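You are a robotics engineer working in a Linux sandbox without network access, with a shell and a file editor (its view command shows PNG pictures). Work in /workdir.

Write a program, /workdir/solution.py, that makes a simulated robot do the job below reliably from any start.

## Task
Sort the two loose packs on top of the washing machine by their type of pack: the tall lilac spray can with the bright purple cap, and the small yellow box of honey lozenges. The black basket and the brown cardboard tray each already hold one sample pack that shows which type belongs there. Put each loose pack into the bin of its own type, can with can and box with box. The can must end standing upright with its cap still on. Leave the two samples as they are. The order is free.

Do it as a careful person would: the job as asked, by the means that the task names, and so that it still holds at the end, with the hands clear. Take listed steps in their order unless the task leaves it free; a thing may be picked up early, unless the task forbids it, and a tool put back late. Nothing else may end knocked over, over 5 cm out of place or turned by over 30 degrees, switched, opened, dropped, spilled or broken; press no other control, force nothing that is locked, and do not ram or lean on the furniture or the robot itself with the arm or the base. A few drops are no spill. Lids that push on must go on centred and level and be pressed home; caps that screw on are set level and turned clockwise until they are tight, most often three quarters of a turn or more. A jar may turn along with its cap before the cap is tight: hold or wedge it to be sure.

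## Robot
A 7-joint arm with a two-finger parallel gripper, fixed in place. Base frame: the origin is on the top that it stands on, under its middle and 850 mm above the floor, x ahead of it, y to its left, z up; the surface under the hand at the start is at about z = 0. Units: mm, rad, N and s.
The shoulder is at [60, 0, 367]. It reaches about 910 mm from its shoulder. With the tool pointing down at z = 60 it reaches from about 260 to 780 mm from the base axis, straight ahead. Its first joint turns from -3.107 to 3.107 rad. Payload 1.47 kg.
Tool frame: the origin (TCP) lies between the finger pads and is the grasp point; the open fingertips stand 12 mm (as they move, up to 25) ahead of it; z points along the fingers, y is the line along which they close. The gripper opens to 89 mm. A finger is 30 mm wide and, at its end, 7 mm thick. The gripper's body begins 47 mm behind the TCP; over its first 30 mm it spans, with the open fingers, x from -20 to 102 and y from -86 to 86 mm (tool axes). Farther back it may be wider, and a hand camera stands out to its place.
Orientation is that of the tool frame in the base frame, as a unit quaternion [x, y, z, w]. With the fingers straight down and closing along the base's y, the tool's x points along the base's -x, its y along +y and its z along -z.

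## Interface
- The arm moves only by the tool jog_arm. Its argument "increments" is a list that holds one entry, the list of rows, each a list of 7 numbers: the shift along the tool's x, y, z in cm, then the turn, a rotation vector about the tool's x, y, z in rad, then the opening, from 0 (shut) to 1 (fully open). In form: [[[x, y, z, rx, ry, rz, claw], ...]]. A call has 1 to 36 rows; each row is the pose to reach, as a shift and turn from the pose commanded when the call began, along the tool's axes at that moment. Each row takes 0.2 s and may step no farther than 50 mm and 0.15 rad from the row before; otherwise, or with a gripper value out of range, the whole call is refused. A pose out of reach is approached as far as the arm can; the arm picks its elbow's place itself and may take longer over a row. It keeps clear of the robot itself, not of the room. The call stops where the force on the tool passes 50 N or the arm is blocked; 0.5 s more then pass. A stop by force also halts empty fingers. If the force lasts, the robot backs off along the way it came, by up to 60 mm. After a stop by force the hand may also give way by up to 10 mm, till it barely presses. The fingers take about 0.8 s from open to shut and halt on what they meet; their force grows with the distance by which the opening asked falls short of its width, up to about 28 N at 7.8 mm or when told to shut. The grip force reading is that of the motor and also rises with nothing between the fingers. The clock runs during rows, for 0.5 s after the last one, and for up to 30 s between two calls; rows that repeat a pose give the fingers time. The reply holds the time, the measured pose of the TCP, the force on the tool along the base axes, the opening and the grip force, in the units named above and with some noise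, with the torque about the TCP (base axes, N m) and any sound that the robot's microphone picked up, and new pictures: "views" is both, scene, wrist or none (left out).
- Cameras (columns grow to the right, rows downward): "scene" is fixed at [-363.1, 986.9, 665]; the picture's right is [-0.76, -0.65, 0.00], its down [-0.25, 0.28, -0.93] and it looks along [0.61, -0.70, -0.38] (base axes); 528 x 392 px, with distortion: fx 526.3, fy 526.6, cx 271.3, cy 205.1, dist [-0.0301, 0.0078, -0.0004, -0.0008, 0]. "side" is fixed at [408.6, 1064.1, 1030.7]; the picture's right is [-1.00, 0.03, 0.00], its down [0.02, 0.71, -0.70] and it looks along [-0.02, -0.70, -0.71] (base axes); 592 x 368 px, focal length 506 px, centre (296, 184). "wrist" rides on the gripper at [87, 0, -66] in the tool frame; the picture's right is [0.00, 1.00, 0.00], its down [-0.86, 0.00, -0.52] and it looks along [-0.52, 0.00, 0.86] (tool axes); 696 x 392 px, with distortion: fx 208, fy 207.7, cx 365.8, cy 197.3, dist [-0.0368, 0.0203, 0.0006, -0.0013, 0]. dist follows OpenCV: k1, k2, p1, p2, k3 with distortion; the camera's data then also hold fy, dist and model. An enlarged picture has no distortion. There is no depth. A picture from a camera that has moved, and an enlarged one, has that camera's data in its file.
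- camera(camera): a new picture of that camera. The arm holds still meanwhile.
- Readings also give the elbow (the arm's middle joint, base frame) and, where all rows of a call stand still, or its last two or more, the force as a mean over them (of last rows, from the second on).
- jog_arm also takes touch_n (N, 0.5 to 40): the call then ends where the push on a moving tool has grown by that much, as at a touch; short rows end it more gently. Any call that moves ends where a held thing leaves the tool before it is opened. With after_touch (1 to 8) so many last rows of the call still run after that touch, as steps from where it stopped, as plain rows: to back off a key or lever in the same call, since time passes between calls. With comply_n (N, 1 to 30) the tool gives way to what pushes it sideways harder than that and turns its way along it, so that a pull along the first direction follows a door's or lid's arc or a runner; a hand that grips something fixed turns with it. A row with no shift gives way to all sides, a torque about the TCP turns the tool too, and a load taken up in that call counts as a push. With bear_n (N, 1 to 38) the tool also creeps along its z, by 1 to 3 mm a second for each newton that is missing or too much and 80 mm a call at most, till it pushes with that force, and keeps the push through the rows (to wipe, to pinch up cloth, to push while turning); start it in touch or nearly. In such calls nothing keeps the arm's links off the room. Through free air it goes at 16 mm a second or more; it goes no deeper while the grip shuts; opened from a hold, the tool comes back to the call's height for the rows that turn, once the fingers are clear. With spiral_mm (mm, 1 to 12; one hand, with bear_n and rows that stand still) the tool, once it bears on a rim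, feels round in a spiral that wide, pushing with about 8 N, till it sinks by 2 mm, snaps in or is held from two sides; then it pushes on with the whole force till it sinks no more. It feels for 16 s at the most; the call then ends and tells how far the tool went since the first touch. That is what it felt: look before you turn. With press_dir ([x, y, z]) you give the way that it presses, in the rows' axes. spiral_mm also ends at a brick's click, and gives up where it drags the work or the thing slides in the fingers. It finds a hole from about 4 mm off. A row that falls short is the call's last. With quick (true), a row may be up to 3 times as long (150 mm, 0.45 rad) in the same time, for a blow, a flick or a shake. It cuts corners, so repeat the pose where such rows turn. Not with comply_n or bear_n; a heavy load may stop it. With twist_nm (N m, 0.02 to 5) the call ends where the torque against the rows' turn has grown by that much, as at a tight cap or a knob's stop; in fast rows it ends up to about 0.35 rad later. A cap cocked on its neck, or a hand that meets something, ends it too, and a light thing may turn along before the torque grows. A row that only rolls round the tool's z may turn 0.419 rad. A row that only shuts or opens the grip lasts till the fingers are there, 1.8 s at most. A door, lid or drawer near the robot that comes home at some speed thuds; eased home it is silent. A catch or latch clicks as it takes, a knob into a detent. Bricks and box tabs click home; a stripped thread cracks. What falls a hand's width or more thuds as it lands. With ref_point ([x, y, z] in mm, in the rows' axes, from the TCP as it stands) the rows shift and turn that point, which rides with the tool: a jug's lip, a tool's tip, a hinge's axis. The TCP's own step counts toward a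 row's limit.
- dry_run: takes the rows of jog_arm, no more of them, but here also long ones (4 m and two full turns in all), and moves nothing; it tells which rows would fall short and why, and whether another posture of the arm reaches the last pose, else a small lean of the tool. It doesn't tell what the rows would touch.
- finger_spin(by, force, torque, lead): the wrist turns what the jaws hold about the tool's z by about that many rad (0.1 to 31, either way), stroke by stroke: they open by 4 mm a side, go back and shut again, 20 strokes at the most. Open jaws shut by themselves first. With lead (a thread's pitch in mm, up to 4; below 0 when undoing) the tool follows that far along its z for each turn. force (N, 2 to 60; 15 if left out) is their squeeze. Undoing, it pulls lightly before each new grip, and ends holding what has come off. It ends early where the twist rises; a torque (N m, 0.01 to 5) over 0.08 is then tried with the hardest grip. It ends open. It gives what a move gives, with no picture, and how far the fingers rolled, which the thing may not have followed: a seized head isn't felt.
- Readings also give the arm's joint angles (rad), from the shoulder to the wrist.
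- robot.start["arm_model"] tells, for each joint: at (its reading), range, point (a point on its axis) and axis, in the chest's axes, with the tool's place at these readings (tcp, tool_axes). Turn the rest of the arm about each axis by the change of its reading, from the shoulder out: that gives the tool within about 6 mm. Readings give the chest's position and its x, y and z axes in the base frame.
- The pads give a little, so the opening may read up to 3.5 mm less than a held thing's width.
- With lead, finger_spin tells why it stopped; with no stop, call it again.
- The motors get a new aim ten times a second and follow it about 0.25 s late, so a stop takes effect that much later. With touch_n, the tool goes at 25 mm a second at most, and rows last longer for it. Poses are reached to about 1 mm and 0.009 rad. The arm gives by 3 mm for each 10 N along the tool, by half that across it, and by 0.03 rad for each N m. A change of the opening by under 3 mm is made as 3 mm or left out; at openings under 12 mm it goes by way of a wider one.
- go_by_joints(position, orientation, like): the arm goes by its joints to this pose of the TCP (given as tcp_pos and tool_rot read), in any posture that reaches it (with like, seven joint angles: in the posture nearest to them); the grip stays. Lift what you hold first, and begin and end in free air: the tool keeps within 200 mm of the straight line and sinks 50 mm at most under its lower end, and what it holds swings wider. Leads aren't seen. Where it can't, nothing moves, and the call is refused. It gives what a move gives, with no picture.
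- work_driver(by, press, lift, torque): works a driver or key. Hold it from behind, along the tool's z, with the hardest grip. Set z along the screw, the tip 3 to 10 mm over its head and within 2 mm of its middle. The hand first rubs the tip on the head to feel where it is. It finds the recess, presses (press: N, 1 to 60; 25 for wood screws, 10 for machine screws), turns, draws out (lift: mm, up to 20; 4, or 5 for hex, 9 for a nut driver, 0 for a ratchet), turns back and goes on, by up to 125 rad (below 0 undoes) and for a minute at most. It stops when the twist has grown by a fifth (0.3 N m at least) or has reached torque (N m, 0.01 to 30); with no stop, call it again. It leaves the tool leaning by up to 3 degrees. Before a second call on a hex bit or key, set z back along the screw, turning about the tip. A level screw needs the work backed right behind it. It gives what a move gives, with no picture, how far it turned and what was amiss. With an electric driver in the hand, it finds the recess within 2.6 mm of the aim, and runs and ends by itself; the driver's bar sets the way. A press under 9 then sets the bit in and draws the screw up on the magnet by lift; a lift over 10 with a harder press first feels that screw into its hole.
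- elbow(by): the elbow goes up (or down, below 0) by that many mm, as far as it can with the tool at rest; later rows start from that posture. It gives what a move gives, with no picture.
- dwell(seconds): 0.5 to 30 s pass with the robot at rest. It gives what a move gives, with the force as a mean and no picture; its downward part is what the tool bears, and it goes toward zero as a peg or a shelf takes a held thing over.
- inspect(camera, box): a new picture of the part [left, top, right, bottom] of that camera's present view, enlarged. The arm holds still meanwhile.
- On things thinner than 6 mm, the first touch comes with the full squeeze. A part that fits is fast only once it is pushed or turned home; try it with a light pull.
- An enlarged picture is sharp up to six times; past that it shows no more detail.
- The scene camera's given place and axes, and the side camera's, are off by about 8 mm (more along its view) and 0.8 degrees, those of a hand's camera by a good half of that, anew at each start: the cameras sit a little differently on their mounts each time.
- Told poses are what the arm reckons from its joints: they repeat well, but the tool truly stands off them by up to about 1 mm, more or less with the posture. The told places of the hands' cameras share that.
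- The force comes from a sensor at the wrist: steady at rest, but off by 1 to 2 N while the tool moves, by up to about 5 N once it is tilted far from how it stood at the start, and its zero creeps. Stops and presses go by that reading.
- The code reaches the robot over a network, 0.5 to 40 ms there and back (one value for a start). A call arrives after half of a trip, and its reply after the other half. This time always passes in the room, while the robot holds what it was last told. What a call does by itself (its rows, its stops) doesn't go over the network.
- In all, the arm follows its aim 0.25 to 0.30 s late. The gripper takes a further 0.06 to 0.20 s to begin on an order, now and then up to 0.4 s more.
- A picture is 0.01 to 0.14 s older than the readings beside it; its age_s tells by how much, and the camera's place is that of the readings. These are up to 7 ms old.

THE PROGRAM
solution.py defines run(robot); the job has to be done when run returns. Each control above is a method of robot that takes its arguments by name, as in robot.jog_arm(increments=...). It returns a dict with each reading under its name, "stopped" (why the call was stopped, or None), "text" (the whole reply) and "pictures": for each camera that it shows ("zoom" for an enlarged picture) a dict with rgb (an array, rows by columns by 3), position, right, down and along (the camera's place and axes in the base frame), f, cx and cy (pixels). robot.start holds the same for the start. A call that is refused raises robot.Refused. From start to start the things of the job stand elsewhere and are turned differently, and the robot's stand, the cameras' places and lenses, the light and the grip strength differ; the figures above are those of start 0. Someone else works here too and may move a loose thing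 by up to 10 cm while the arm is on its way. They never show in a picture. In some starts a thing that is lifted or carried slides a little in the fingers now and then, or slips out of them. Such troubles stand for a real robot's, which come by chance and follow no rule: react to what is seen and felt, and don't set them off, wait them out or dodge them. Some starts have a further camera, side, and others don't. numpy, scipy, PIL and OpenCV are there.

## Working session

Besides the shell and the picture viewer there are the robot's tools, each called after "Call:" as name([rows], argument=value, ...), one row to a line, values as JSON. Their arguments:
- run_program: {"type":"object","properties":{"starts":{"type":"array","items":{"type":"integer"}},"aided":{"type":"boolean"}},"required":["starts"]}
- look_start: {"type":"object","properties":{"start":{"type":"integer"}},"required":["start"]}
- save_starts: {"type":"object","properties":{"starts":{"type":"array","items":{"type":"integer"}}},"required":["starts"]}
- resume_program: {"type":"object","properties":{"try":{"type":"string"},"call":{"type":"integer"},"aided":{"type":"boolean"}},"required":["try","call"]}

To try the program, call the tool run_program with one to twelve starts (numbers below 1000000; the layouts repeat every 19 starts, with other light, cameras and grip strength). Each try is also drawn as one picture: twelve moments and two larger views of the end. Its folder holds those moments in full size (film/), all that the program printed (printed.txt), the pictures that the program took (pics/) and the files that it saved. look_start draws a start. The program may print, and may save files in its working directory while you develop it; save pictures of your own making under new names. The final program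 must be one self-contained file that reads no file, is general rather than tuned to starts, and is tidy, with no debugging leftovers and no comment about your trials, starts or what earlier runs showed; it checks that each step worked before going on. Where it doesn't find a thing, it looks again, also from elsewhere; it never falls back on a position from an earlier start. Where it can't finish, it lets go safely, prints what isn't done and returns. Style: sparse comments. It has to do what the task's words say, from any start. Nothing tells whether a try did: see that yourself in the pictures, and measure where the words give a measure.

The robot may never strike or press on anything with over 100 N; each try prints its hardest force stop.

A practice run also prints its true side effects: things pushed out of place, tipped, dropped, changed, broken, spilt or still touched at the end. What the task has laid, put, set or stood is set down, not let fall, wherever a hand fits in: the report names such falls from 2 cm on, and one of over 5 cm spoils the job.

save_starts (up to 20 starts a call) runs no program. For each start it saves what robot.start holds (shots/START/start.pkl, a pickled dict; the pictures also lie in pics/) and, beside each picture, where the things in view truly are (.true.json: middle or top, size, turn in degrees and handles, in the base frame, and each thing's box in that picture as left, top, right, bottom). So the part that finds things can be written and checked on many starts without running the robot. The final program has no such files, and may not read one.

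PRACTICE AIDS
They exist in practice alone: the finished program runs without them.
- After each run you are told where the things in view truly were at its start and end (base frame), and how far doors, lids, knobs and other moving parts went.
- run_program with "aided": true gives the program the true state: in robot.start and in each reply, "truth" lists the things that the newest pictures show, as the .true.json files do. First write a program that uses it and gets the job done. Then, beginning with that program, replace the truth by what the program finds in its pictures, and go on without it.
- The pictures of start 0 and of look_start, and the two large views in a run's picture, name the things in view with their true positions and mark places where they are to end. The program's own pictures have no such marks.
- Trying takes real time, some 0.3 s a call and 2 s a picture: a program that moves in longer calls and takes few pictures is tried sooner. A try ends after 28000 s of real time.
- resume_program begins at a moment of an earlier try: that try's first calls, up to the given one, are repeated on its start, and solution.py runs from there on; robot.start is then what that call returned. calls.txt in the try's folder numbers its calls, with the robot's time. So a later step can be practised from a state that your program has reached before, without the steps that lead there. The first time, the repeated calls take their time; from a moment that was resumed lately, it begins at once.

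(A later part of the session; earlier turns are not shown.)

```bash
cd /workdir && ls && cat build.sh && cat src/a_arm.py
```

```text
a_arm.old
aided.py
an1.py
an2.py
an3.py
b_world.old
build.sh
carve.pkl
carve.py
carve2.py
carve3.py
col.py
data.py
dev.py
exp1.py
exp2.py
gb.py
h1.py
h2.py
h3.py
iktest.py
kin.py
lay.py
lib.py
lt.py
lv.py
m1.png
m2.png
m3.png
m4.png
m5.png
mkaided.py
mont.py
ov1.py
ov2.py
ov3.py
p1.txt
p2.txt
pdiag.py
pdiag_names.py
pics
ptest.py
runs
shots
solution.py
sph.py
src
start0
summ.py
summ2.py
tw.py
v10.py
v11.py
v7.py
v8.py
v9.py
vox.pkl
cd /workdir; cat src/[a-z]_*.py > lib.py
"""Sort the loose spray can and lozenge box into the bins that hold their samples.

Lengths are in mm. A pose is a 4 x 3 array whose rows are its x, y, z axes and its origin.
"""
import itertools
from dataclasses import dataclass, field, replace

import cv2
import numpy as np
from scipy.ndimage import map_coordinates
from scipy.optimize import least_squares
from scipy.spatial.transform import Rotation

# ---------------------------------------------------------------- poses and kinematics

UP = np.array([0.0, 0.0, 1.0])
JOINT_OFFSETS = [(60, 367), (0, 0), (0, 293), (52.5, 0), (-77.5, 342.5), (0, 0), (-76, 97)]
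FLANGE_TO_TCP = 149.8
JOINT_LOW = np.array([-3.054, -2.024, -3.054, -0.052, -3.054, -1.658, -3.054])
JOINT_HIGH = np.array([3.054, 2.059, 3.054, 3.159, 3.054, 3.106, 3.054])
FULL_OPENING = 88.8


def unit(v):
    return v / np.maximum(np.linalg.norm(v, axis=-1, keepdims=True), 1e-9)


def wrap(angle, period=2 * np.pi):
    return (angle + period / 2) % period - period / 2


def heading(angle):
    return np.stack([np.cos(angle), np.sin(angle), np.zeros_like(angle)], -1)


def make_pose(x, z, origin):
    x, z, origin = np.broadcast_arrays(x, z, origin)
    return np.stack([x, np.cross(z, x), z, origin], -2).astype(float)


def level_pose(x, y, yaw, z=0.0):
    return make_pose(heading(np.asarray(yaw, float)), UP, np.stack(np.broadcast_arrays(x, y, z), -1))


def to_world(points, pose):
    return points @ pose[..., :3, :] + pose[..., 3:, :]


def to_local(points, pose):
    return (points - pose[..., 3:, :]) @ np.swapaxes(pose[..., :3, :], -1, -2)


def compose(inner, outer):
    pose = inner @ outer[..., :3, :]
    pose[..., 3, :] += outer[..., 3, :]
    return pose


def invert(pose):
    axes = np.swapaxes(pose[..., :3, :], -1, -2)
    return np.concatenate([axes, -pose[..., 3:, :] @ axes], -2)


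def shifted(pose, by):
    pose = pose.copy()
    pose[..., 3, :] += by
    return pose


def turn_between(a, b):
    return Rotation.from_matrix(np.swapaxes(b[..., :3, :], -1, -2) @ a[..., :3, :]).as_rotvec()


def moved(pose, shift, turn):
    axes = pose[..., :3, :] @ np.swapaxes(Rotation.from_rotvec(turn).as_matrix(), -1, -2)
    return np.concatenate([axes, (pose[..., 3, :] + shift)[..., None, :]], -2)


def link_poses(q):
    """Poses of the seven links for each row of joint angles; the last one is the tool's."""
    poses = np.empty((len(q), 7, 4, 3))
    cos, sin = np.cos(q), np.sin(q)
    x, y, z = np.eye(3)
    origin = np.zeros(3)
    for j, (dx, dz) in enumerate(JOINT_OFFSETS):
        origin = origin + dx * x + dz * z
        c, s = cos[:, j, None], sin[:, j, None]
        if j % 2:
            x, z = c * x - s * z, s * x + c * z
        else:
            x, y = c * x + s * y, c * y - s * x
        for row, value in enumerate((x, y, z, origin)):
            poses[:, j, row] = value
    poses[:, 6, :2] *= -1
    poses[:, 6, 3] += FLANGE_TO_TCP * z
    return poses


def jacobian(links):
    axes = links[:, range(7), [2, 1, 2, 1, 2, 1, 2]]
    levers = (links[:, 6:, 3] - links[:, :, 3]) / 300
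    return np.concatenate([np.cross(axes, levers), axes], -1)


def tool_pose(q):
    return link_poses(np.reshape(q, (-1, 7)))[:, 6].reshape(*np.shape(q)[:-1], 4, 3)


def joint_step(q, target, damping=1e-5):
    """The smallest joint motion towards a tool pose, which is how the arm follows rows, and the miss."""
    links = link_poses(q)
    tool, jac = links[:, 6], jacobian(links)
    turn = 0.5 * np.cross(tool[:, :3], target[..., :3, :]).sum(1)
    error = np.concatenate([(target[..., 3, :] - tool[:, 3]) / 300, turn], -1)
    gram = np.swapaxes(jac, 1, 2) @ jac + damping * np.eye(6)
    miss = np.abs(error).max(1) + ((tool[:, :3] * target[..., :3, :]).sum((1, 2)) < 1)
    return (jac @ np.linalg.solve(gram, error[..., None]))[..., 0], miss


def swivel_direction(q):
    """The joint motion that leaves the tool at rest."""
    jac = jacobian(link_poses(q))
    return unit(np.stack([(-1) ** j * np.linalg.det(np.delete(jac, j, 1)) for j in range(7)], -1))


# ---------------------------------------------------------------- shapes for clearance


def chain(radius, *points, gap=None):
    balls = [(*points[0], radius)]
        count = int(np.ceil(np.linalg.norm(np.subtract(b, a)) / (gap or 1.1 * radius)))
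        balls += [(*p, radius) for p in np.linspace(a, b, count + 1)[1:]]
    return balls


ARM_BALLS = [np.array(balls, float) for balls in (
    chain(50, (0, 0, 0)),
    chain(49, (0, 70, 0), (0, 70, 105), (0, 40, 135), (0, 0, 160)),
    chain(47, (0, 0, -90), (10, 0, -45), (52, 15, 0)),
    chain(46, (0, -65, 0), (-80, -62, 80), (-78, 0, 115), (-78, 0, 165)),
    chain(40, (0, -5, -135), (0, -45, -85), (0, -52, 0)),
    chain(45, (0, 8, 1), (-79, 0, 1), (-76, 0, 40)))]


def finger_reach(opening):
    return np.interp(opening, (24, 53, 89), (25, 22, 12))


def hand_balls(opening):
    tip = finger_reach(opening)
    knuckle = np.interp(opening, (0, 24, 53, 89), (53, 64, 76, 86))
    knuckle_z = np.interp(opening, (24, 53, 89), (-45, -53, -68))
    balls = [(0, 0, -165, 42), (0, -48, -165, 15), (-42, 0, -96, 27), (92, 0, -76, 22), (58, 0, -103, 13)]
    for side in (-1, 1):
        pad = side * (opening / 2 + 5)
        balls += [(0, 16 * side, -122, 39), (0, 27 * side, -88, 33), (0, 37 * side, -64, 21),
                  (0, 12 * side, -64, 21), (0, side * (knuckle - 8), knuckle_z, 10),
                  (0, side * (knuckle + opening / 2) / 2, (knuckle_z + tip - 38) / 2, 13),
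                  (0, pad + 5 * side, tip - 38, 14), (0, pad, tip - 20, 13),
                  (-9, pad, tip - 6, 7.5), (9, pad, tip - 6, 7.5)]
    return np.array(balls, float)


def solid(pose, half, z_range, corner=0.0, taper=0.0, wall=0.0, margin=0.0):
    """An upright prism with rounded corners; hollow if it has a wall thickness."""
    return (*pose[3, :2], *pose[0, :2], half[0] - corner, half[1] - corner, corner,
            *z_range, taper, wall / 2, margin)


def solid_gaps(points, radii, solids):
    """Smallest gap between each set of balls and each solid."""
    x, y, z = np.ascontiguousarray(np.moveaxis(points, -1, 0), np.float32)
    radii = np.asarray(radii, np.float32)
    gaps = np.empty((len(points), len(solids)), np.float32)
    for k, values in enumerate(solids):
        cx, cy, cos, sin, hx, hy, corner, low, high, taper, wall, margin = map(float, values)
        u = np.abs((x - cx) * cos + (y - cy) * sin) - hx
        v = np.abs((y - cy) * cos - (x - cx) * sin) - hy
        side = box_distance(u, v) - corner
        if taper:
            side += taper * np.maximum(high - z, 0)
        if wall:
            side = np.abs(side + wall) - wall
        gaps[:, k] = (box_distance(side, np.maximum(z - high, low - z)) - radii).min(1) - margin
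    return gaps


def box_distance(u, v):
    a, b = np.maximum(u, 0), np.maximum(v, 0)
    return np.sqrt(a * a + b * b) + np.minimum(np.maximum(u, v), 0)


def ball_gaps(a, radii_a, b, radii_b):
    square = (a * a).sum(-1)[:, :, None] + (b * b).sum(-1)[:, None] - 2 * a @ np.swapaxes(b, 1, 2)
    return (np.sqrt(np.maximum(square, 0)) - radii_a[:, None] - radii_b).min((1, 2))


PLATE = solid(level_pose(0, 32, 0), (141, 170), (0, 100))
MAST = solid(level_pose(-105, 160, 0), (33, 33), (0, 2000), 33)
COLUMN = solid(level_pose(60, 0, 0), (52, 52), (0, 370), 52)
TABLE = solid(level_pose(0, 0, 0), (3000, 3000), (-1000, 0))

# ---------------------------------------------------------------- motion planning

COMFORT = 25.0
SOFT_LOW = JOINT_LOW + [0.12, 0.12, 0.12, 0.5, 0.12, 0.12, 0.06]
SOFT_HIGH = JOINT_HIGH - [0.12, 0.12, 0.12, 0.08, 0.12, 0.12, 0.06]
MM_PER_RAD_TO_LIMIT = np.array([100, 100, 100, 100, 100, 100, 150])
JOINT_WEIGHT = np.array([1.2, 1.2, 1.0, 1.0, 0.7, 0.7, 0.45])
NO_GRIP = level_pose(0, 0, 0)


class NoWay(Exception):
    """No clear motion was found."""


@dataclass
class Space:
    """What the arm, with its present opening and load, has to keep clear of."""
    solids: list
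    opening: float
    load: np.ndarray = None
    keep_level: bool = False
    arm_solids: list = field(default_factory=list)
    load_solids: list = field(default_factory=list)

    def __post_init__(self):
        self.balls = ARM_BALLS + [hand_balls(self.opening)]

    def hand_gaps(self, tool):
        hand = self.balls[6]
        return solid_gaps(to_world(hand[:, :3], tool), hand[:, 3], self.solids + [PLATE, COLUMN, TABLE])

    def gaps(self, q, grip=NO_GRIP):
        """Clearances in mm for joint angles of any shape; grips go with its first axis."""
        flat = q.reshape(-1, 7)
        links = link_poses(flat)
        points = [to_world(balls[:, :3], links[:, j]) for j, balls in enumerate(self.balls)]

        def part(a, b):
            return np.concatenate(points[a:b], 1), np.concatenate([x[:, 3] for x in self.balls[a:b]])

        gaps = [solid_gaps(*part(1, 6), self.solids + self.arm_solids + [TABLE]) - 6,
                solid_gaps(*part(6, 7), self.solids + [TABLE]),
                solid_gaps(*part(1, 7), [MAST]) - 12,
                solid_gaps(*part(3, 7), [PLATE, COLUMN]) - 5,
                ball_gaps(*part(0, 2), *part(4, 7)) - 8,
                ball_gaps(*part(2, 4), *part(6, 7)) - 8,
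                ball_gaps(*part(4, 5), points[6][:, 2:], self.balls[6][2:, 3]) - 5,
                np.minimum(flat - SOFT_LOW, SOFT_HIGH - flat) * MM_PER_RAD_TO_LIMIT]
        if self.load is not None:
            load = to_world(self.load[:, :3], compose(spread(grip, len(flat)), links[:, 6])), self.load[:, 3]
            gaps += [solid_gaps(*load, self.solids + self.load_solids + [PLATE, COLUMN, MAST]),
                     ball_gaps(*part(0, 5), *load) - 10]
        return np.column_stack(gaps).reshape(*q.shape[:-1], -1)

    def rate(self, paths, grips=NO_GRIP, leaving=False):
        """Cost of joint paths by how tight they are; when leaving, a gap may begin below zero."""
        gaps = self.gaps(paths, grips)
        floor = np.minimum(gaps[:, :1] - 1.5, 0) if leaving else 0
        tight = tightness(gaps)
        travel = 300 * np.linalg.norm(np.diff(paths, axis=1) * JOINT_WEIGHT, axis=-1)
        risk = 3 * (tight[:, 1:] * travel).sum(1) + 600 * tight.max(1)
        return np.where((gaps > floor).all((1, 2)), risk + travel.sum(1), np.inf)


def spread(grips, count):
    grips = grips.reshape(-1, 4, 3)
    return grips.repeat(count // len(grips), 0)


def tightness(gaps):
    return (np.maximum(1 - gaps / COMFORT, 0) ** 2 + 2 * np.maximum(1 - gaps / 10, 0) ** 2).sum(-1)


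def joint_distance(a, b):
    return 300 * np.linalg.norm((a - b) * JOINT_WEIGHT, axis=-1)


def solve_postures(targets, near, rng):
    """One posture for each tool pose, from random guesses about the given one, and which are valid."""
    q = near + rng.normal(size=(len(targets), 7)) * rng.choice([0.3, 0.8, 1.6], (len(targets), 1))
    for damping in np.geomspace(0.05, 1e-4, 16):
        q[:, ::2] = wrap(q[:, ::2])
        q[:, 1::2] = np.clip(q, SOFT_LOW + 0.1, SOFT_HIGH - 0.1)[:, 1::2]
        step, miss = joint_step(q, targets, damping)
        q += step / np.maximum(np.abs(step).max(1, keepdims=True) / 0.7, 1)
    return q, (miss < 0.004) & (q > SOFT_LOW).all(1) & (q < SOFT_HIGH).all(1)


def track(q, poses):
    """Joint paths that the arm takes through rows of tool poses, and how far it can follow them."""
    path, sound = [q], [np.ones(len(q), bool)]
    for target in np.swapaxes(poses, 0, 1):
        for _ in range(2):
            step, miss = joint_step(q, target)
            q = q + np.clip(step, -0.5, 0.5)
        sound.append(sound[-1] & (miss < 0.02) & (np.abs(q - path[-1]).max(1) < 0.3))
        path.append(q)
    return np.stack(path, 1), np.stack(sound, 1)


def straight_poses(start, end, steps):
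    shift, turn = end[..., 3, :] - start[..., 3, :], turn_between(start, end)
    return np.stack([moved(start, shift * k / steps, turn * k / steps) for k in range(1, steps + 1)], -3)


def slide(space, q, targets, grips=NO_GRIP, steps=7, leaving=False):
    """Where straight moves of the tool end, and their cost."""
    paths, sound = track(q, straight_poses(tool_pose(q), targets, steps))
    return paths[:, -1], np.where(sound[:, -1], space.rate(paths, grips, leaving), np.inf)


def connect(space, starts, goals, grips, rng, knots=14, rounds=16):
    """Bend joint paths away from everything near; returns them finely divided, with their costs."""
    n, inner = len(goals), np.arange(knots)
    starts = np.broadcast_to(starts, goals.shape)
    share = np.linspace(0, 1, knots + 2)[:, None]
    bulge = rng.normal(size=(n, 1, 7)) * rng.choice([0.0, 0.25, 0.5], (n, 1, 1))
    paths = starts[:, None] + share * (goals - starts)[:, None] + np.sin(np.pi * share) * bulge
    ends = tool_pose(paths[:, [0, -1]])[:, :, 3]
    line = (ends[:, :1] + share[1:-1] * (ends[:, 1:] - ends[:, :1]))[:, :, None]

    def lean(tool):
        held = compose(spread(grips, tool.size // 12), tool.reshape(-1, 4, 3))
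        return held[:, 2, :2].reshape(*tool.shape[:-2], 2) * space.keep_level

    for limit in np.geomspace(0.35, 0.04, rounds):
        probes = paths[:, 1:-1, None] + 0.01 * np.eye(8, 7, -1)
        tool = tool_pose(probes)
        gaps = space.gaps(probes, grips)
        active = gaps[:, :, :1] < 40
        strain = np.concatenate([active * (40 - gaps) / 28, 2.5 * lean(tool),
                                 (tool[..., 3, :] - line) / (700 if space.load is None else 300)], -1)
        slope = (strain[:, :, 1:] - strain[:, :, :1]) / 0.01
        swivel = swivel_direction(((paths[:, 1:] + paths[:, :-1]) / 2).reshape(-1, 7)).reshape(n, -1, 7, 1)
        metric = (knots + 1) * (np.diag(JOINT_WEIGHT ** 2) + 3 * swivel * np.swapaxes(swivel, 2, 3))
        pull = (metric @ np.diff(paths, axis=1)[..., None])[..., 0]
        gradient = (slope @ strain[:, :, 0, :, None])[..., 0] + pull[:, :-1] - pull[:, 1:]
        hessian = np.zeros((n, knots, knots, 7, 7))
        hessian[:, inner, inner] = (slope @ np.swapaxes(slope, 2, 3) + metric[:, 1:] + metric[:, :-1]
                                    + 0.4 / limit * np.eye(7))
        hessian[:, inner[1:], inner[:-1]] = hessian[:, inner[:-1], inner[1:]] = -metric[:, 1:-1]
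        hessian = np.swapaxes(hessian, 2, 3).reshape(n, 7 * knots, 7 * knots)
        step = np.linalg.solve(hessian, gradient.reshape(n, -1, 1))
        step /= np.maximum(np.abs(step).max(1, keepdims=True) / limit, 1)
        paths[:, 1:-1] -= step.reshape(n, knots, 7)

    paths = divide(paths, 5)
    level = np.linalg.norm(lean(tool_pose(paths)), axis=-1).max(1) < 0.4
    return paths, np.where(level, space.rate(paths, grips, leaving=True), np.inf)


def divide(paths, parts):
    share = np.arange(parts)[:, None] / parts
    fine = paths[:, :-1, None] + share * np.diff(paths, axis=1)[:, :, None]
    return np.concatenate([fine.reshape(len(paths), -1, 7), paths[:, -1:]], 1)


def shortlist(cost, postures, count, repeat_cost=250):
    """The cheapest entries, passing over those whose postures are much like an earlier one's."""
    cost, chosen = cost.copy(), []
    while len(chosen) < count and np.isfinite(cost).any():
        chosen.append(np.argmin(cost))
        cost += repeat_cost * (np.abs(postures - postures[chosen[-1]]).max(1) < 0.7)
        cost[chosen[-1]] = np.inf
    if not chosen:
        raise NoWay
    return np.array(chosen)
```

```bash
cd /workdir && cat src/b_world.py src/d_motion.py
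```

```text
# ---------------------------------------------------------------- the things and the room

CAN_RADIUS, CAN_HEIGHT, CAP_HEIGHT, SAMPLE_CAN_HEIGHT = 27.0, 245.0, 50.0, 201.0
BOX_HALF = np.array([42.5, 12.0, 35.0])
SAMPLE_BOX_HALF = np.array([50.0, 15.0, 45.0])
BIN_FLOOR = 4.0
TAP_SPACING, TAP_HEIGHT = 140.0, 170.0


@dataclass
class Bin:
    half: tuple
    height: float
    corner: float
    taper: float
    wall: float


BINS = {"tray": Bin((150.0, 80.0), 35.0, 12.0, 0.0, 4.0),
        "basket": Bin((122.5, 72.5), 118.0, 29.0, 0.07, 6.0)}
HALF_SIZES = {"can": np.array([CAN_RADIUS, CAN_RADIUS, CAN_HEIGHT / 2]),
              "sample can": np.array([CAN_RADIUS, CAN_RADIUS, SAMPLE_CAN_HEIGHT / 2]),
              "box": BOX_HALF, "sample box": SAMPLE_BOX_HALF}
CORNERS = np.array(list(itertools.product((-1.0, 1.0), repeat=3)))


def ring(radius, z, count=24):
    return heading(np.arange(count) * 2 * np.pi / count) * radius + z * UP


def load_balls(pack):
    if pack == "can":
        z = CAN_HEIGHT / 2
        rim = [(*p, 5) for p in ring(CAN_RADIUS - 3, 4 - z, 8)]
        return np.array(chain(CAN_RADIUS + 1, (0, 0, 27 - z), (0, 0, z - 20)) + rim)
    core = [(x, 0, z, 13) for x in (-30, -10, 10, 30) for z in (-23, 0, 23)]
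    return np.array(core + [(*p, 5) for p in CORNERS * (BOX_HALF - 3)])


def stances(name):
    """The ways in which a pack can rest, as poses of its middle over the origin; upright first."""
    x, y, z = np.eye(3)
    axes = [(x, z), (-z, x)] if name.endswith("can") else [(x, z), (x, y), (-z, x)]
    poses = [make_pose(a, b, np.zeros(3)) for a, b in axes]
    return [shifted(pose, UP * (np.abs(pose[:3, 2]) @ HALF_SIZES[name])) for pose in poses]


def is_upright(pose):
    return pose[2, 2] > 0.97


def thing_solid(name, pose, margin, hollow=True):
    if name in BINS:
        b = BINS[name]
        if hollow:
            return solid(pose, b.half, (0, b.height), b.corner, b.taper, b.wall, margin)
        return solid(pose, b.half, (0, b.height), b.corner, b.taper, margin=margin)
    half = HALF_SIZES[name]
    if name.endswith("can") and is_upright(pose):
        return solid(pose, half, (0, pose[3, 2] + half[2]), CAN_RADIUS, margin=margin)
    along = pose[np.argmax(np.hypot(pose[:3, 0], pose[:3, 1]) * half)]
    frame = level_pose(*pose[3, :2], np.arctan2(along[1], along[0]))
    extent = np.abs(to_local(to_world(CORNERS * half, pose), frame)).max(0)
    return solid(frame, extent, (0, extent[2]), margin=margin)


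def room_solids(taps, margin):
    """Furniture about the taps' frame: x runs along the wall towards the dryer, y into the wall."""
    blocks = [((-2000, 2000), (55, 900), (0, 2000)),        # wall
              ((-90, 90), (-12, 60), (0, 195)),             # taps and hoses
              ((-135, 135), (40, 60), (0, 262)),            # panel behind the taps
              ((-2000, 2000), (-170, 900), (508, 2000)),    # shelf and what stands on it
              ((-2000, -270), (-110, 60), (0, 2000)),       # shelf bracket and sink tap
              ((-2000, -315), (-620, 60), (0, 70)),         # sink
              ((410, 2000), (-620, 60), (0, 70))]           # things on the dryer
    solids = []
    for x, y, z in blocks:
        middle = compose(level_pose(np.mean(x), np.mean(y), 0), taps)
        solids.append(solid(middle, (np.ptp(x) / 2 + margin, np.ptp(y) / 2 + margin), z))
    return solids


def obstacles(world, margin, skip=(), hollow=True):
    things = [thing_solid(name, pose, margin, hollow) for name, pose in world.items()
              if name != "taps" and name not in skip]
    return things + room_solids(world["taps"], max(margin, 10))


# ---------------------------------------------------------------- grasps and placements

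STANDOFF = 95.0
APPROACH_PLAY = {"can": 35.0, "box": 26.0}
RELEASE_PLAY = {"can": 28.0, "box": 11.0}
WITHDRAWAL = 92.0
OVER_RIM = 24.0
CAN_GRIPS = [(2, 25), (2, 40), (10, 35), (19, 42), (27, 44)]    # degrees down, mm over the middle


def grip_options(pack, pose):
    """Poses of the pack in the tool's frame, the cost of each, and the width between the pads."""
    x, y, z = np.eye(3)
    tools, costs = [], []
    if pack == "can":
        for (degrees, height), camera in itertools.product(CAN_GRIPS, (1, -1)):
            pitch = np.radians(degrees)
            along = np.cos(pitch) * x - np.sin(pitch) * z
            tools.append(make_pose(camera * np.cross(along, y), along, height * z - 5 * along))
            costs.append(900 * abs(pitch - 0.15) + 1200 * (camera < 0))
        return invert(np.array(tools)), np.array(costs), 2 * CAN_RADIUS
    tall = np.argmax(np.abs(pose[:3, 2]))
    across, lengthwise = sorted({0, 1, 2} - {tall}, key=lambda axis: BOX_HALF[axis])
    width = 2 * BOX_HALF[across]
    up, ahead = np.eye(3)[tall] * np.sign(pose[tall, 2]), np.eye(3)[lengthwise]
    tilts = (-24, -12, 0, 8, 16, 24) if across == 1 else range(-60, 61, 12)
    for tilt, depth in itertools.product(np.radians(tilts), (35, 29, 23)):
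        along = np.sin(tilt) * ahead - np.cos(tilt) * up
        sunk = min(depth, 2 * BOX_HALF[tall] - 5 - 15 * abs(np.sin(tilt)))
        tips = (BOX_HALF[tall] - sunk) * up + 12 * np.sin(tilt) * ahead
        tools.append(make_pose(np.cos(tilt) * ahead + np.sin(tilt) * up, along, tips - finger_reach(width) * along))
        costs.append(300 * abs(tilt) + 7 * (35 - depth) ** 2)
    return invert(np.array(tools)), np.array(costs), width


def twins(pack, pose):
    """Poses in which the pack may be taken: those that look the same, and a box rocked by the fingers."""
    if pack == "can":
        return compose(level_pose(0, 0, np.radians(range(0, 360, 5))), pose)
    tall = np.argmax(np.abs(pose[:3, 2]))
    poses = [pose, moved(pose, 0, np.pi * pose[tall])]
    if tall == 1:
        return np.array(poses)
    rock = np.cross(pose[1], UP)
    return np.array([moved(p, 20 * np.cross(UP, rock) * angle + 8 * abs(angle) * UP, rock * angle)
                     for p in poses for angle in (0, -0.13, 0.13, -0.26, 0.26)])


def resting_ways(pack):
    if pack == "can":
        return np.array(stances(pack)[:1])
    return np.array(stances(pack) + [moved(pose, 0, [np.pi, 0, 0]) for pose in stances(pack)])


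def within_reach(tool):
    return np.linalg.norm(tool[:, 3] - 247 * tool[:, 2] - [60, 0, 367], axis=1) < 720


def draw(score, group, count, rng, softness):
    """Indices of entries with a low score, spread over the groups."""
    usable = np.flatnonzero(np.isfinite(score))
    if not len(usable):
        return usable
    score, group = score[usable], group[usable]
    lowest = np.full(group.max() + 1, np.inf)
    np.minimum.at(lowest, group, score)
    weight = np.exp((lowest[group] - score) / softness)
    weight *= np.exp((score.min() - lowest[group]) / 1500) / np.bincount(group, weight)[group]
    return rng.choice(usable, count, p=weight / weight.sum())


@dataclass
class Visits:
    """Ways to a contact pose and away from it, as the postures before, at and after it."""
    before: np.ndarray
    at: np.ndarray
    after: np.ndarray
    grip: np.ndarray
    cost: np.ndarray

    def __getitem__(self, i):
        return Visits(self.before[i], self.at[i], self.after[i], self.grip[i], self.cost[i])


@dataclass
class Plan:
    cost: float
    grip: np.ndarray
    travel: np.ndarray
    pick: Visits
    carry: np.ndarray
    place: Visits


class Handling:
    """Plans how one pack gets from where it is into its bin."""

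    def __init__(self, world, pack, bin_name, width, rng):
        self.world, self.pack, self.bin_name, self.rng = world, pack, bin_name, rng
        balls, near = load_balls(pack), obstacles(world, 1, [pack])
        opening = min(width + APPROACH_PLAY[pack], FULL_OPENING)
        self.travel = Space(obstacles(world, 10, hollow=False), opening)
        self.approach = Space(near, opening, arm_solids=[thing_solid(pack, world[pack], 5)])
        self.hold = Space(near, width, balls)
        self.carry = Space(obstacles(world, 7, [pack]), width, balls, pack == "can" and is_upright(world[pack]),
                           load_solids=[TABLE])
        self.release = Space(near, min(width + RELEASE_PLAY[pack], FULL_OPENING))

    def hand_cost(self, space, tools):
        cost = np.full(len(tools), np.inf)
        usable = within_reach(tools) & (tools[:, 2, 2] < 0.02)
        gaps = space.hand_gaps(tools[usable])
        cost[usable] = np.where(gaps.min(1) > 0, 1500 * tightness(gaps), np.inf)
        return cost

    def postures(self, space, tools, near):
        if not len(tools):
            raise NoWay
        q, valid = solve_postures(tools, near, self.rng)
        valid &= space.gaps(q).min(1) > 0
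        if not valid.any():
            raise NoWay
        return q[valid], valid

    def picks(self, near, grips, grip_cost, count):
        poses = twins(self.pack, self.world[self.pack])
        grip, twin = np.indices((len(grips), len(poses))).reshape(2, -1)
        tools = compose(invert(grips[grip]), poses[twin])
        cost = grip_cost[grip] + 3000 * np.abs(tools[:, 1, 2])
        drawn = draw(cost + self.hand_cost(self.approach, tools), grip, count, self.rng, 600)
        q, valid = self.postures(self.approach, tools[drawn], near)
        grip, tools, cost = grip[drawn[valid]], tools[drawn[valid]], cost[drawn[valid]]
        before, way_in = slide(self.approach, q, shifted(tools, -STANDOFF * tools[:, 2]))
        rise = self.rng.choice([45, 60, 100, 140], (len(q), 1))
        after, way_out = slide(self.hold, q, shifted(tools, rise * UP), grips[grip], leaving=True)
        ends = self.travel.rate(before[:, None]) + self.carry.rate(after[:, None], grips[grip])
        return Visits(before, q, after, grip, cost + way_in + way_out + ends)

    def rests(self, grips, count):
        """Tool poses that set the pack down with room to spare, their grips and their costs."""
        rng, ways, balls = self.rng, resting_ways(self.pack), load_balls(self.pack)
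        grip, way = np.indices((len(grips), len(ways))).reshape(2, -1)
        downward = np.flatnonzero(compose(invert(grips[grip]), ways[way])[:, 2, 2] < 0.02)
        if not len(downward):
            raise NoWay
        drawn = rng.choice(downward, 12 * count)
        grip, way = grip[drawn], way[drawn]
        spots = rng.uniform(-1, 1, (len(grip), 3)) * [*np.subtract(BINS[self.bin_name].half, 45), np.pi]
        for size, jitter in ((3 * count, 1.0), (3 * count, 0.4), (count, 0.0)):
            rests = compose(ways[way], compose(level_pose(*spots.T, BIN_FLOOR), self.world[self.bin_name]))
            tools = compose(invert(grips[grip]), rests)
            room = solid_gaps(to_world(balls[:, :3], rests), balls[:, 3], self.hold.solids + [PLATE]).min(1)
            cost = 1500 * tightness(room[:, None] / (2 if self.pack == "can" else 1))
            score = np.where(room > 4, cost + self.hand_cost(self.release, tools), np.inf)
            sector = (wrap(spots[:, 2]) // (np.pi / 4) + 4).astype(int)
            drawn = draw(score, 9 * grip + sector, size, rng, 200)
            if not len(drawn):
                raise NoWay
            grip, way = grip[drawn], way[drawn]
            spots = spots[drawn] + rng.normal(size=(size, 3)) * [6, 6, 0.1] * jitter
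        return tools[drawn], grip, cost[drawn]

    def places(self, near, grips, count):
        tools, grip, cost = self.rests(grips, count)
        q, valid = self.postures(self.release, tools, near)
        tools, grip, cost, n = tools[valid], grip[valid], cost[valid], len(q)
        over = shifted(tools, (BINS[self.bin_name].height + OVER_RIM - BIN_FLOOR) * UP)
        back = -tools[:, 2]
        if self.pack == "box":
            back = unit(back + UP * self.rng.choice([0, 9], (n, 1)))
            lean = self.rng.choice([0, 0.2, 0.35], (n, 1))
            away = np.arctan2(*self.world["taps"][0, 1::-1]) + self.rng.normal(0, 0.7, n)
            over = moved(over, 30 * lean * UP, lean * heading(away))
        before, way_in = slide(self.hold, q, over, grips[grip], steps=10)
        after, way_out = slide(self.release, q, shifted(tools, WITHDRAWAL * back))
        return Visits(before, q, after, grip, cost + way_in + way_out + self.carry.rate(before[:, None], grips[grip]))

    def plan(self, q, grips, grip_cost=None, count=2000):
        """The cheapest whole motion; without costs of grips, the one grip is already taken."""
        if grip_cost is None:
            picks = Visits(q[None], q[None], q[None], np.zeros(1, int), np.zeros(1))
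        else:
            picks = self.picks(q, grips, grip_cost, count)
        picks = picks[shortlist(picks.cost + 1.5 * joint_distance(picks.before, q), picks.at, 300, 20)]
        used, picks.grip = np.unique(picks.grip, return_inverse=True)
        grips = grips[used]
        places = self.places(picks.after[self.rng.integers(len(picks.cost), size=count)], grips, count)
        i, j = np.nonzero((picks.grip[:, None] == places.grip) & np.isfinite(places.cost))
        guess = (picks.cost[i] + places.cost[j] + 1.5 * joint_distance(picks.before[i], q)
                 + 2 * joint_distance(picks.after[i], places.before[j]))
        best = shortlist(guess, np.hstack([picks.at[i], places.at[j]]), 16)
        picks, places = picks[i[best]], places[j[best]]
        carries, cost = connect(self.carry, picks.after, places.before, grips[picks.grip], self.rng)
        travels = carries[:, :1]
        if grip_cost is not None:
            travels, travel_cost = connect(self.travel, q, picks.before, NO_GRIP, self.rng)
            cost += travel_cost
        cost += picks.cost + places.cost
        k = shortlist(cost, places.at, 1)[0]
        return Plan(cost[k], grips[picks.grip[k]], travels[k], picks[k], carries[k], places[k])

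# ---------------------------------------------------------------- moving the robot


class Interrupted(Exception):
    """A step did not end as planned, so the job has to be looked at anew."""


class Arm:
    def __init__(self, robot):
        self.robot, self.reading = robot, robot.start
        self.opening = FULL_OPENING

    @property
    def q(self):
        return np.array(self.reading["joint angles"], float)

    @property
    def tool(self):
        return tool_pose(self.q)

    @property
    def width(self):
        return self.reading["grip_width"]

    def jog(self, poses, **options):
        """Run rows through these tool poses; returns why the call was stopped, if it was."""
        here, claw = self.tool, float(np.clip(self.opening / FULL_OPENING, 0, 1))
        shifts = (poses[:, 3] - here[3]) @ here[:3].T / 10
        turns = turn_between(here, poses) @ here[:3].T
        rows = [[*map(float, shift), *map(float, turn), claw] for shift, turn in zip(shifts, turns)]
        self.reading = self.robot.jog_arm(increments=[rows], views="none", **options)
        return self.reading["stopped"]

    def set_opening(self, opening):
        self.opening = opening
        self.jog(np.array([self.tool] * 2))

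    def move(self, target, stride=20.0, **options):
        """Go straight to a tool pose; returns why it stopped short, if it did."""
        while True:
            here = self.tool
            length = max(np.linalg.norm(target[3] - here[3]), 250 * np.linalg.norm(turn_between(here, target)))
            poses = straight_poses(here, target, int(length / stride) + 1)
            stopped = self.jog(poses[:36], **options)
            if stopped or len(poses) <= 36:
                return stopped

    def go(self, target, stride=20.0, **options):
        stopped = self.move(target, stride, **options)
        if stopped or np.linalg.norm(self.tool[3] - target[3]) > 6:
            raise Interrupted(stopped or "the arm fell short")

    def swivel(self, posture):
        """Bring the elbow round to the given posture while the tool stays where it is."""
        for _ in range(4):
            q = self.q
            direction = swivel_direction(q[None])[0]
            amount = (posture - q) @ direction
            if abs(amount) < 0.1:
                return
            like = track((q + np.clip(amount, -0.3, 0.3) * direction)[None], self.tool[None, None])[0][0, -1]
            try:
                self.reading = self.robot.go_by_joints(position=self.reading["tcp_pos"],
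                                                       orientation=self.reading["tool_rot"], like=like.tolist())
            except self.robot.Refused:
                return
            if self.reading["stopped"]:
                raise Interrupted(self.reading["stopped"])
            if np.abs(self.q - q).max() < 0.02:
                return

    def follow(self, path, space, grip=NO_GRIP):
        """Follow a joint path by rows, setting the elbow right wherever the rows would stray from it."""
        path = pace(path, 26.0 if space.load is None else 18.0)
        poses, planned = tool_pose(path), space.gaps(path, grip)
        floor = np.minimum(np.maximum(np.minimum(planned, COMFORT) - 9, 0), planned - 3)

        def clear_rows(first):
            rows = slice(first + 1, first + 15)
            ahead, sound = (x[0, 1:] for x in track(self.q[None], poses[None, rows]))
            good = sound & (space.gaps(ahead, grip) > floor[rows]).all(1)
            good[3:] &= np.abs(ahead - path[rows]).max(1)[3:] < 0.35
            return len(good) if good.all() else np.argmin(good)

        done = 0
        while done < len(path) - 1:
            if clear_rows(done) < min(8, len(path) - 1 - done):
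                self.swivel(path[done])
            count = max(clear_rows(done), int(np.abs(self.q - path[done]).max() < 0.12))
            if not count:
                raise Interrupted("the elbow is off its path")
            stopped = self.jog(poses[done + 1:done + 1 + count])
            done += count
            if stopped or np.linalg.norm(self.tool[3] - poses[done, 3]) > 10:
                raise Interrupted(stopped or "the arm fell short")
        self.swivel(path[-1])


def pace(path, stride):
    """Postures along a path, one for each row."""
    poses = tool_pose(path)
    steps = np.max([np.linalg.norm(np.diff(poses[:, 3], axis=0), axis=1),
                    260 * np.linalg.norm(turn_between(poses[:-1], poses[1:]), axis=1),
                    200 * np.abs(np.diff(path, axis=0)).max(1)], 0)
    along = np.concatenate([[0], np.cumsum(steps + 1e-6)])
    marks = np.linspace(0, along[-1], int(along[-1] / stride) + 2)
    return np.column_stack([np.interp(marks, along, joint) for joint in path.T])
```

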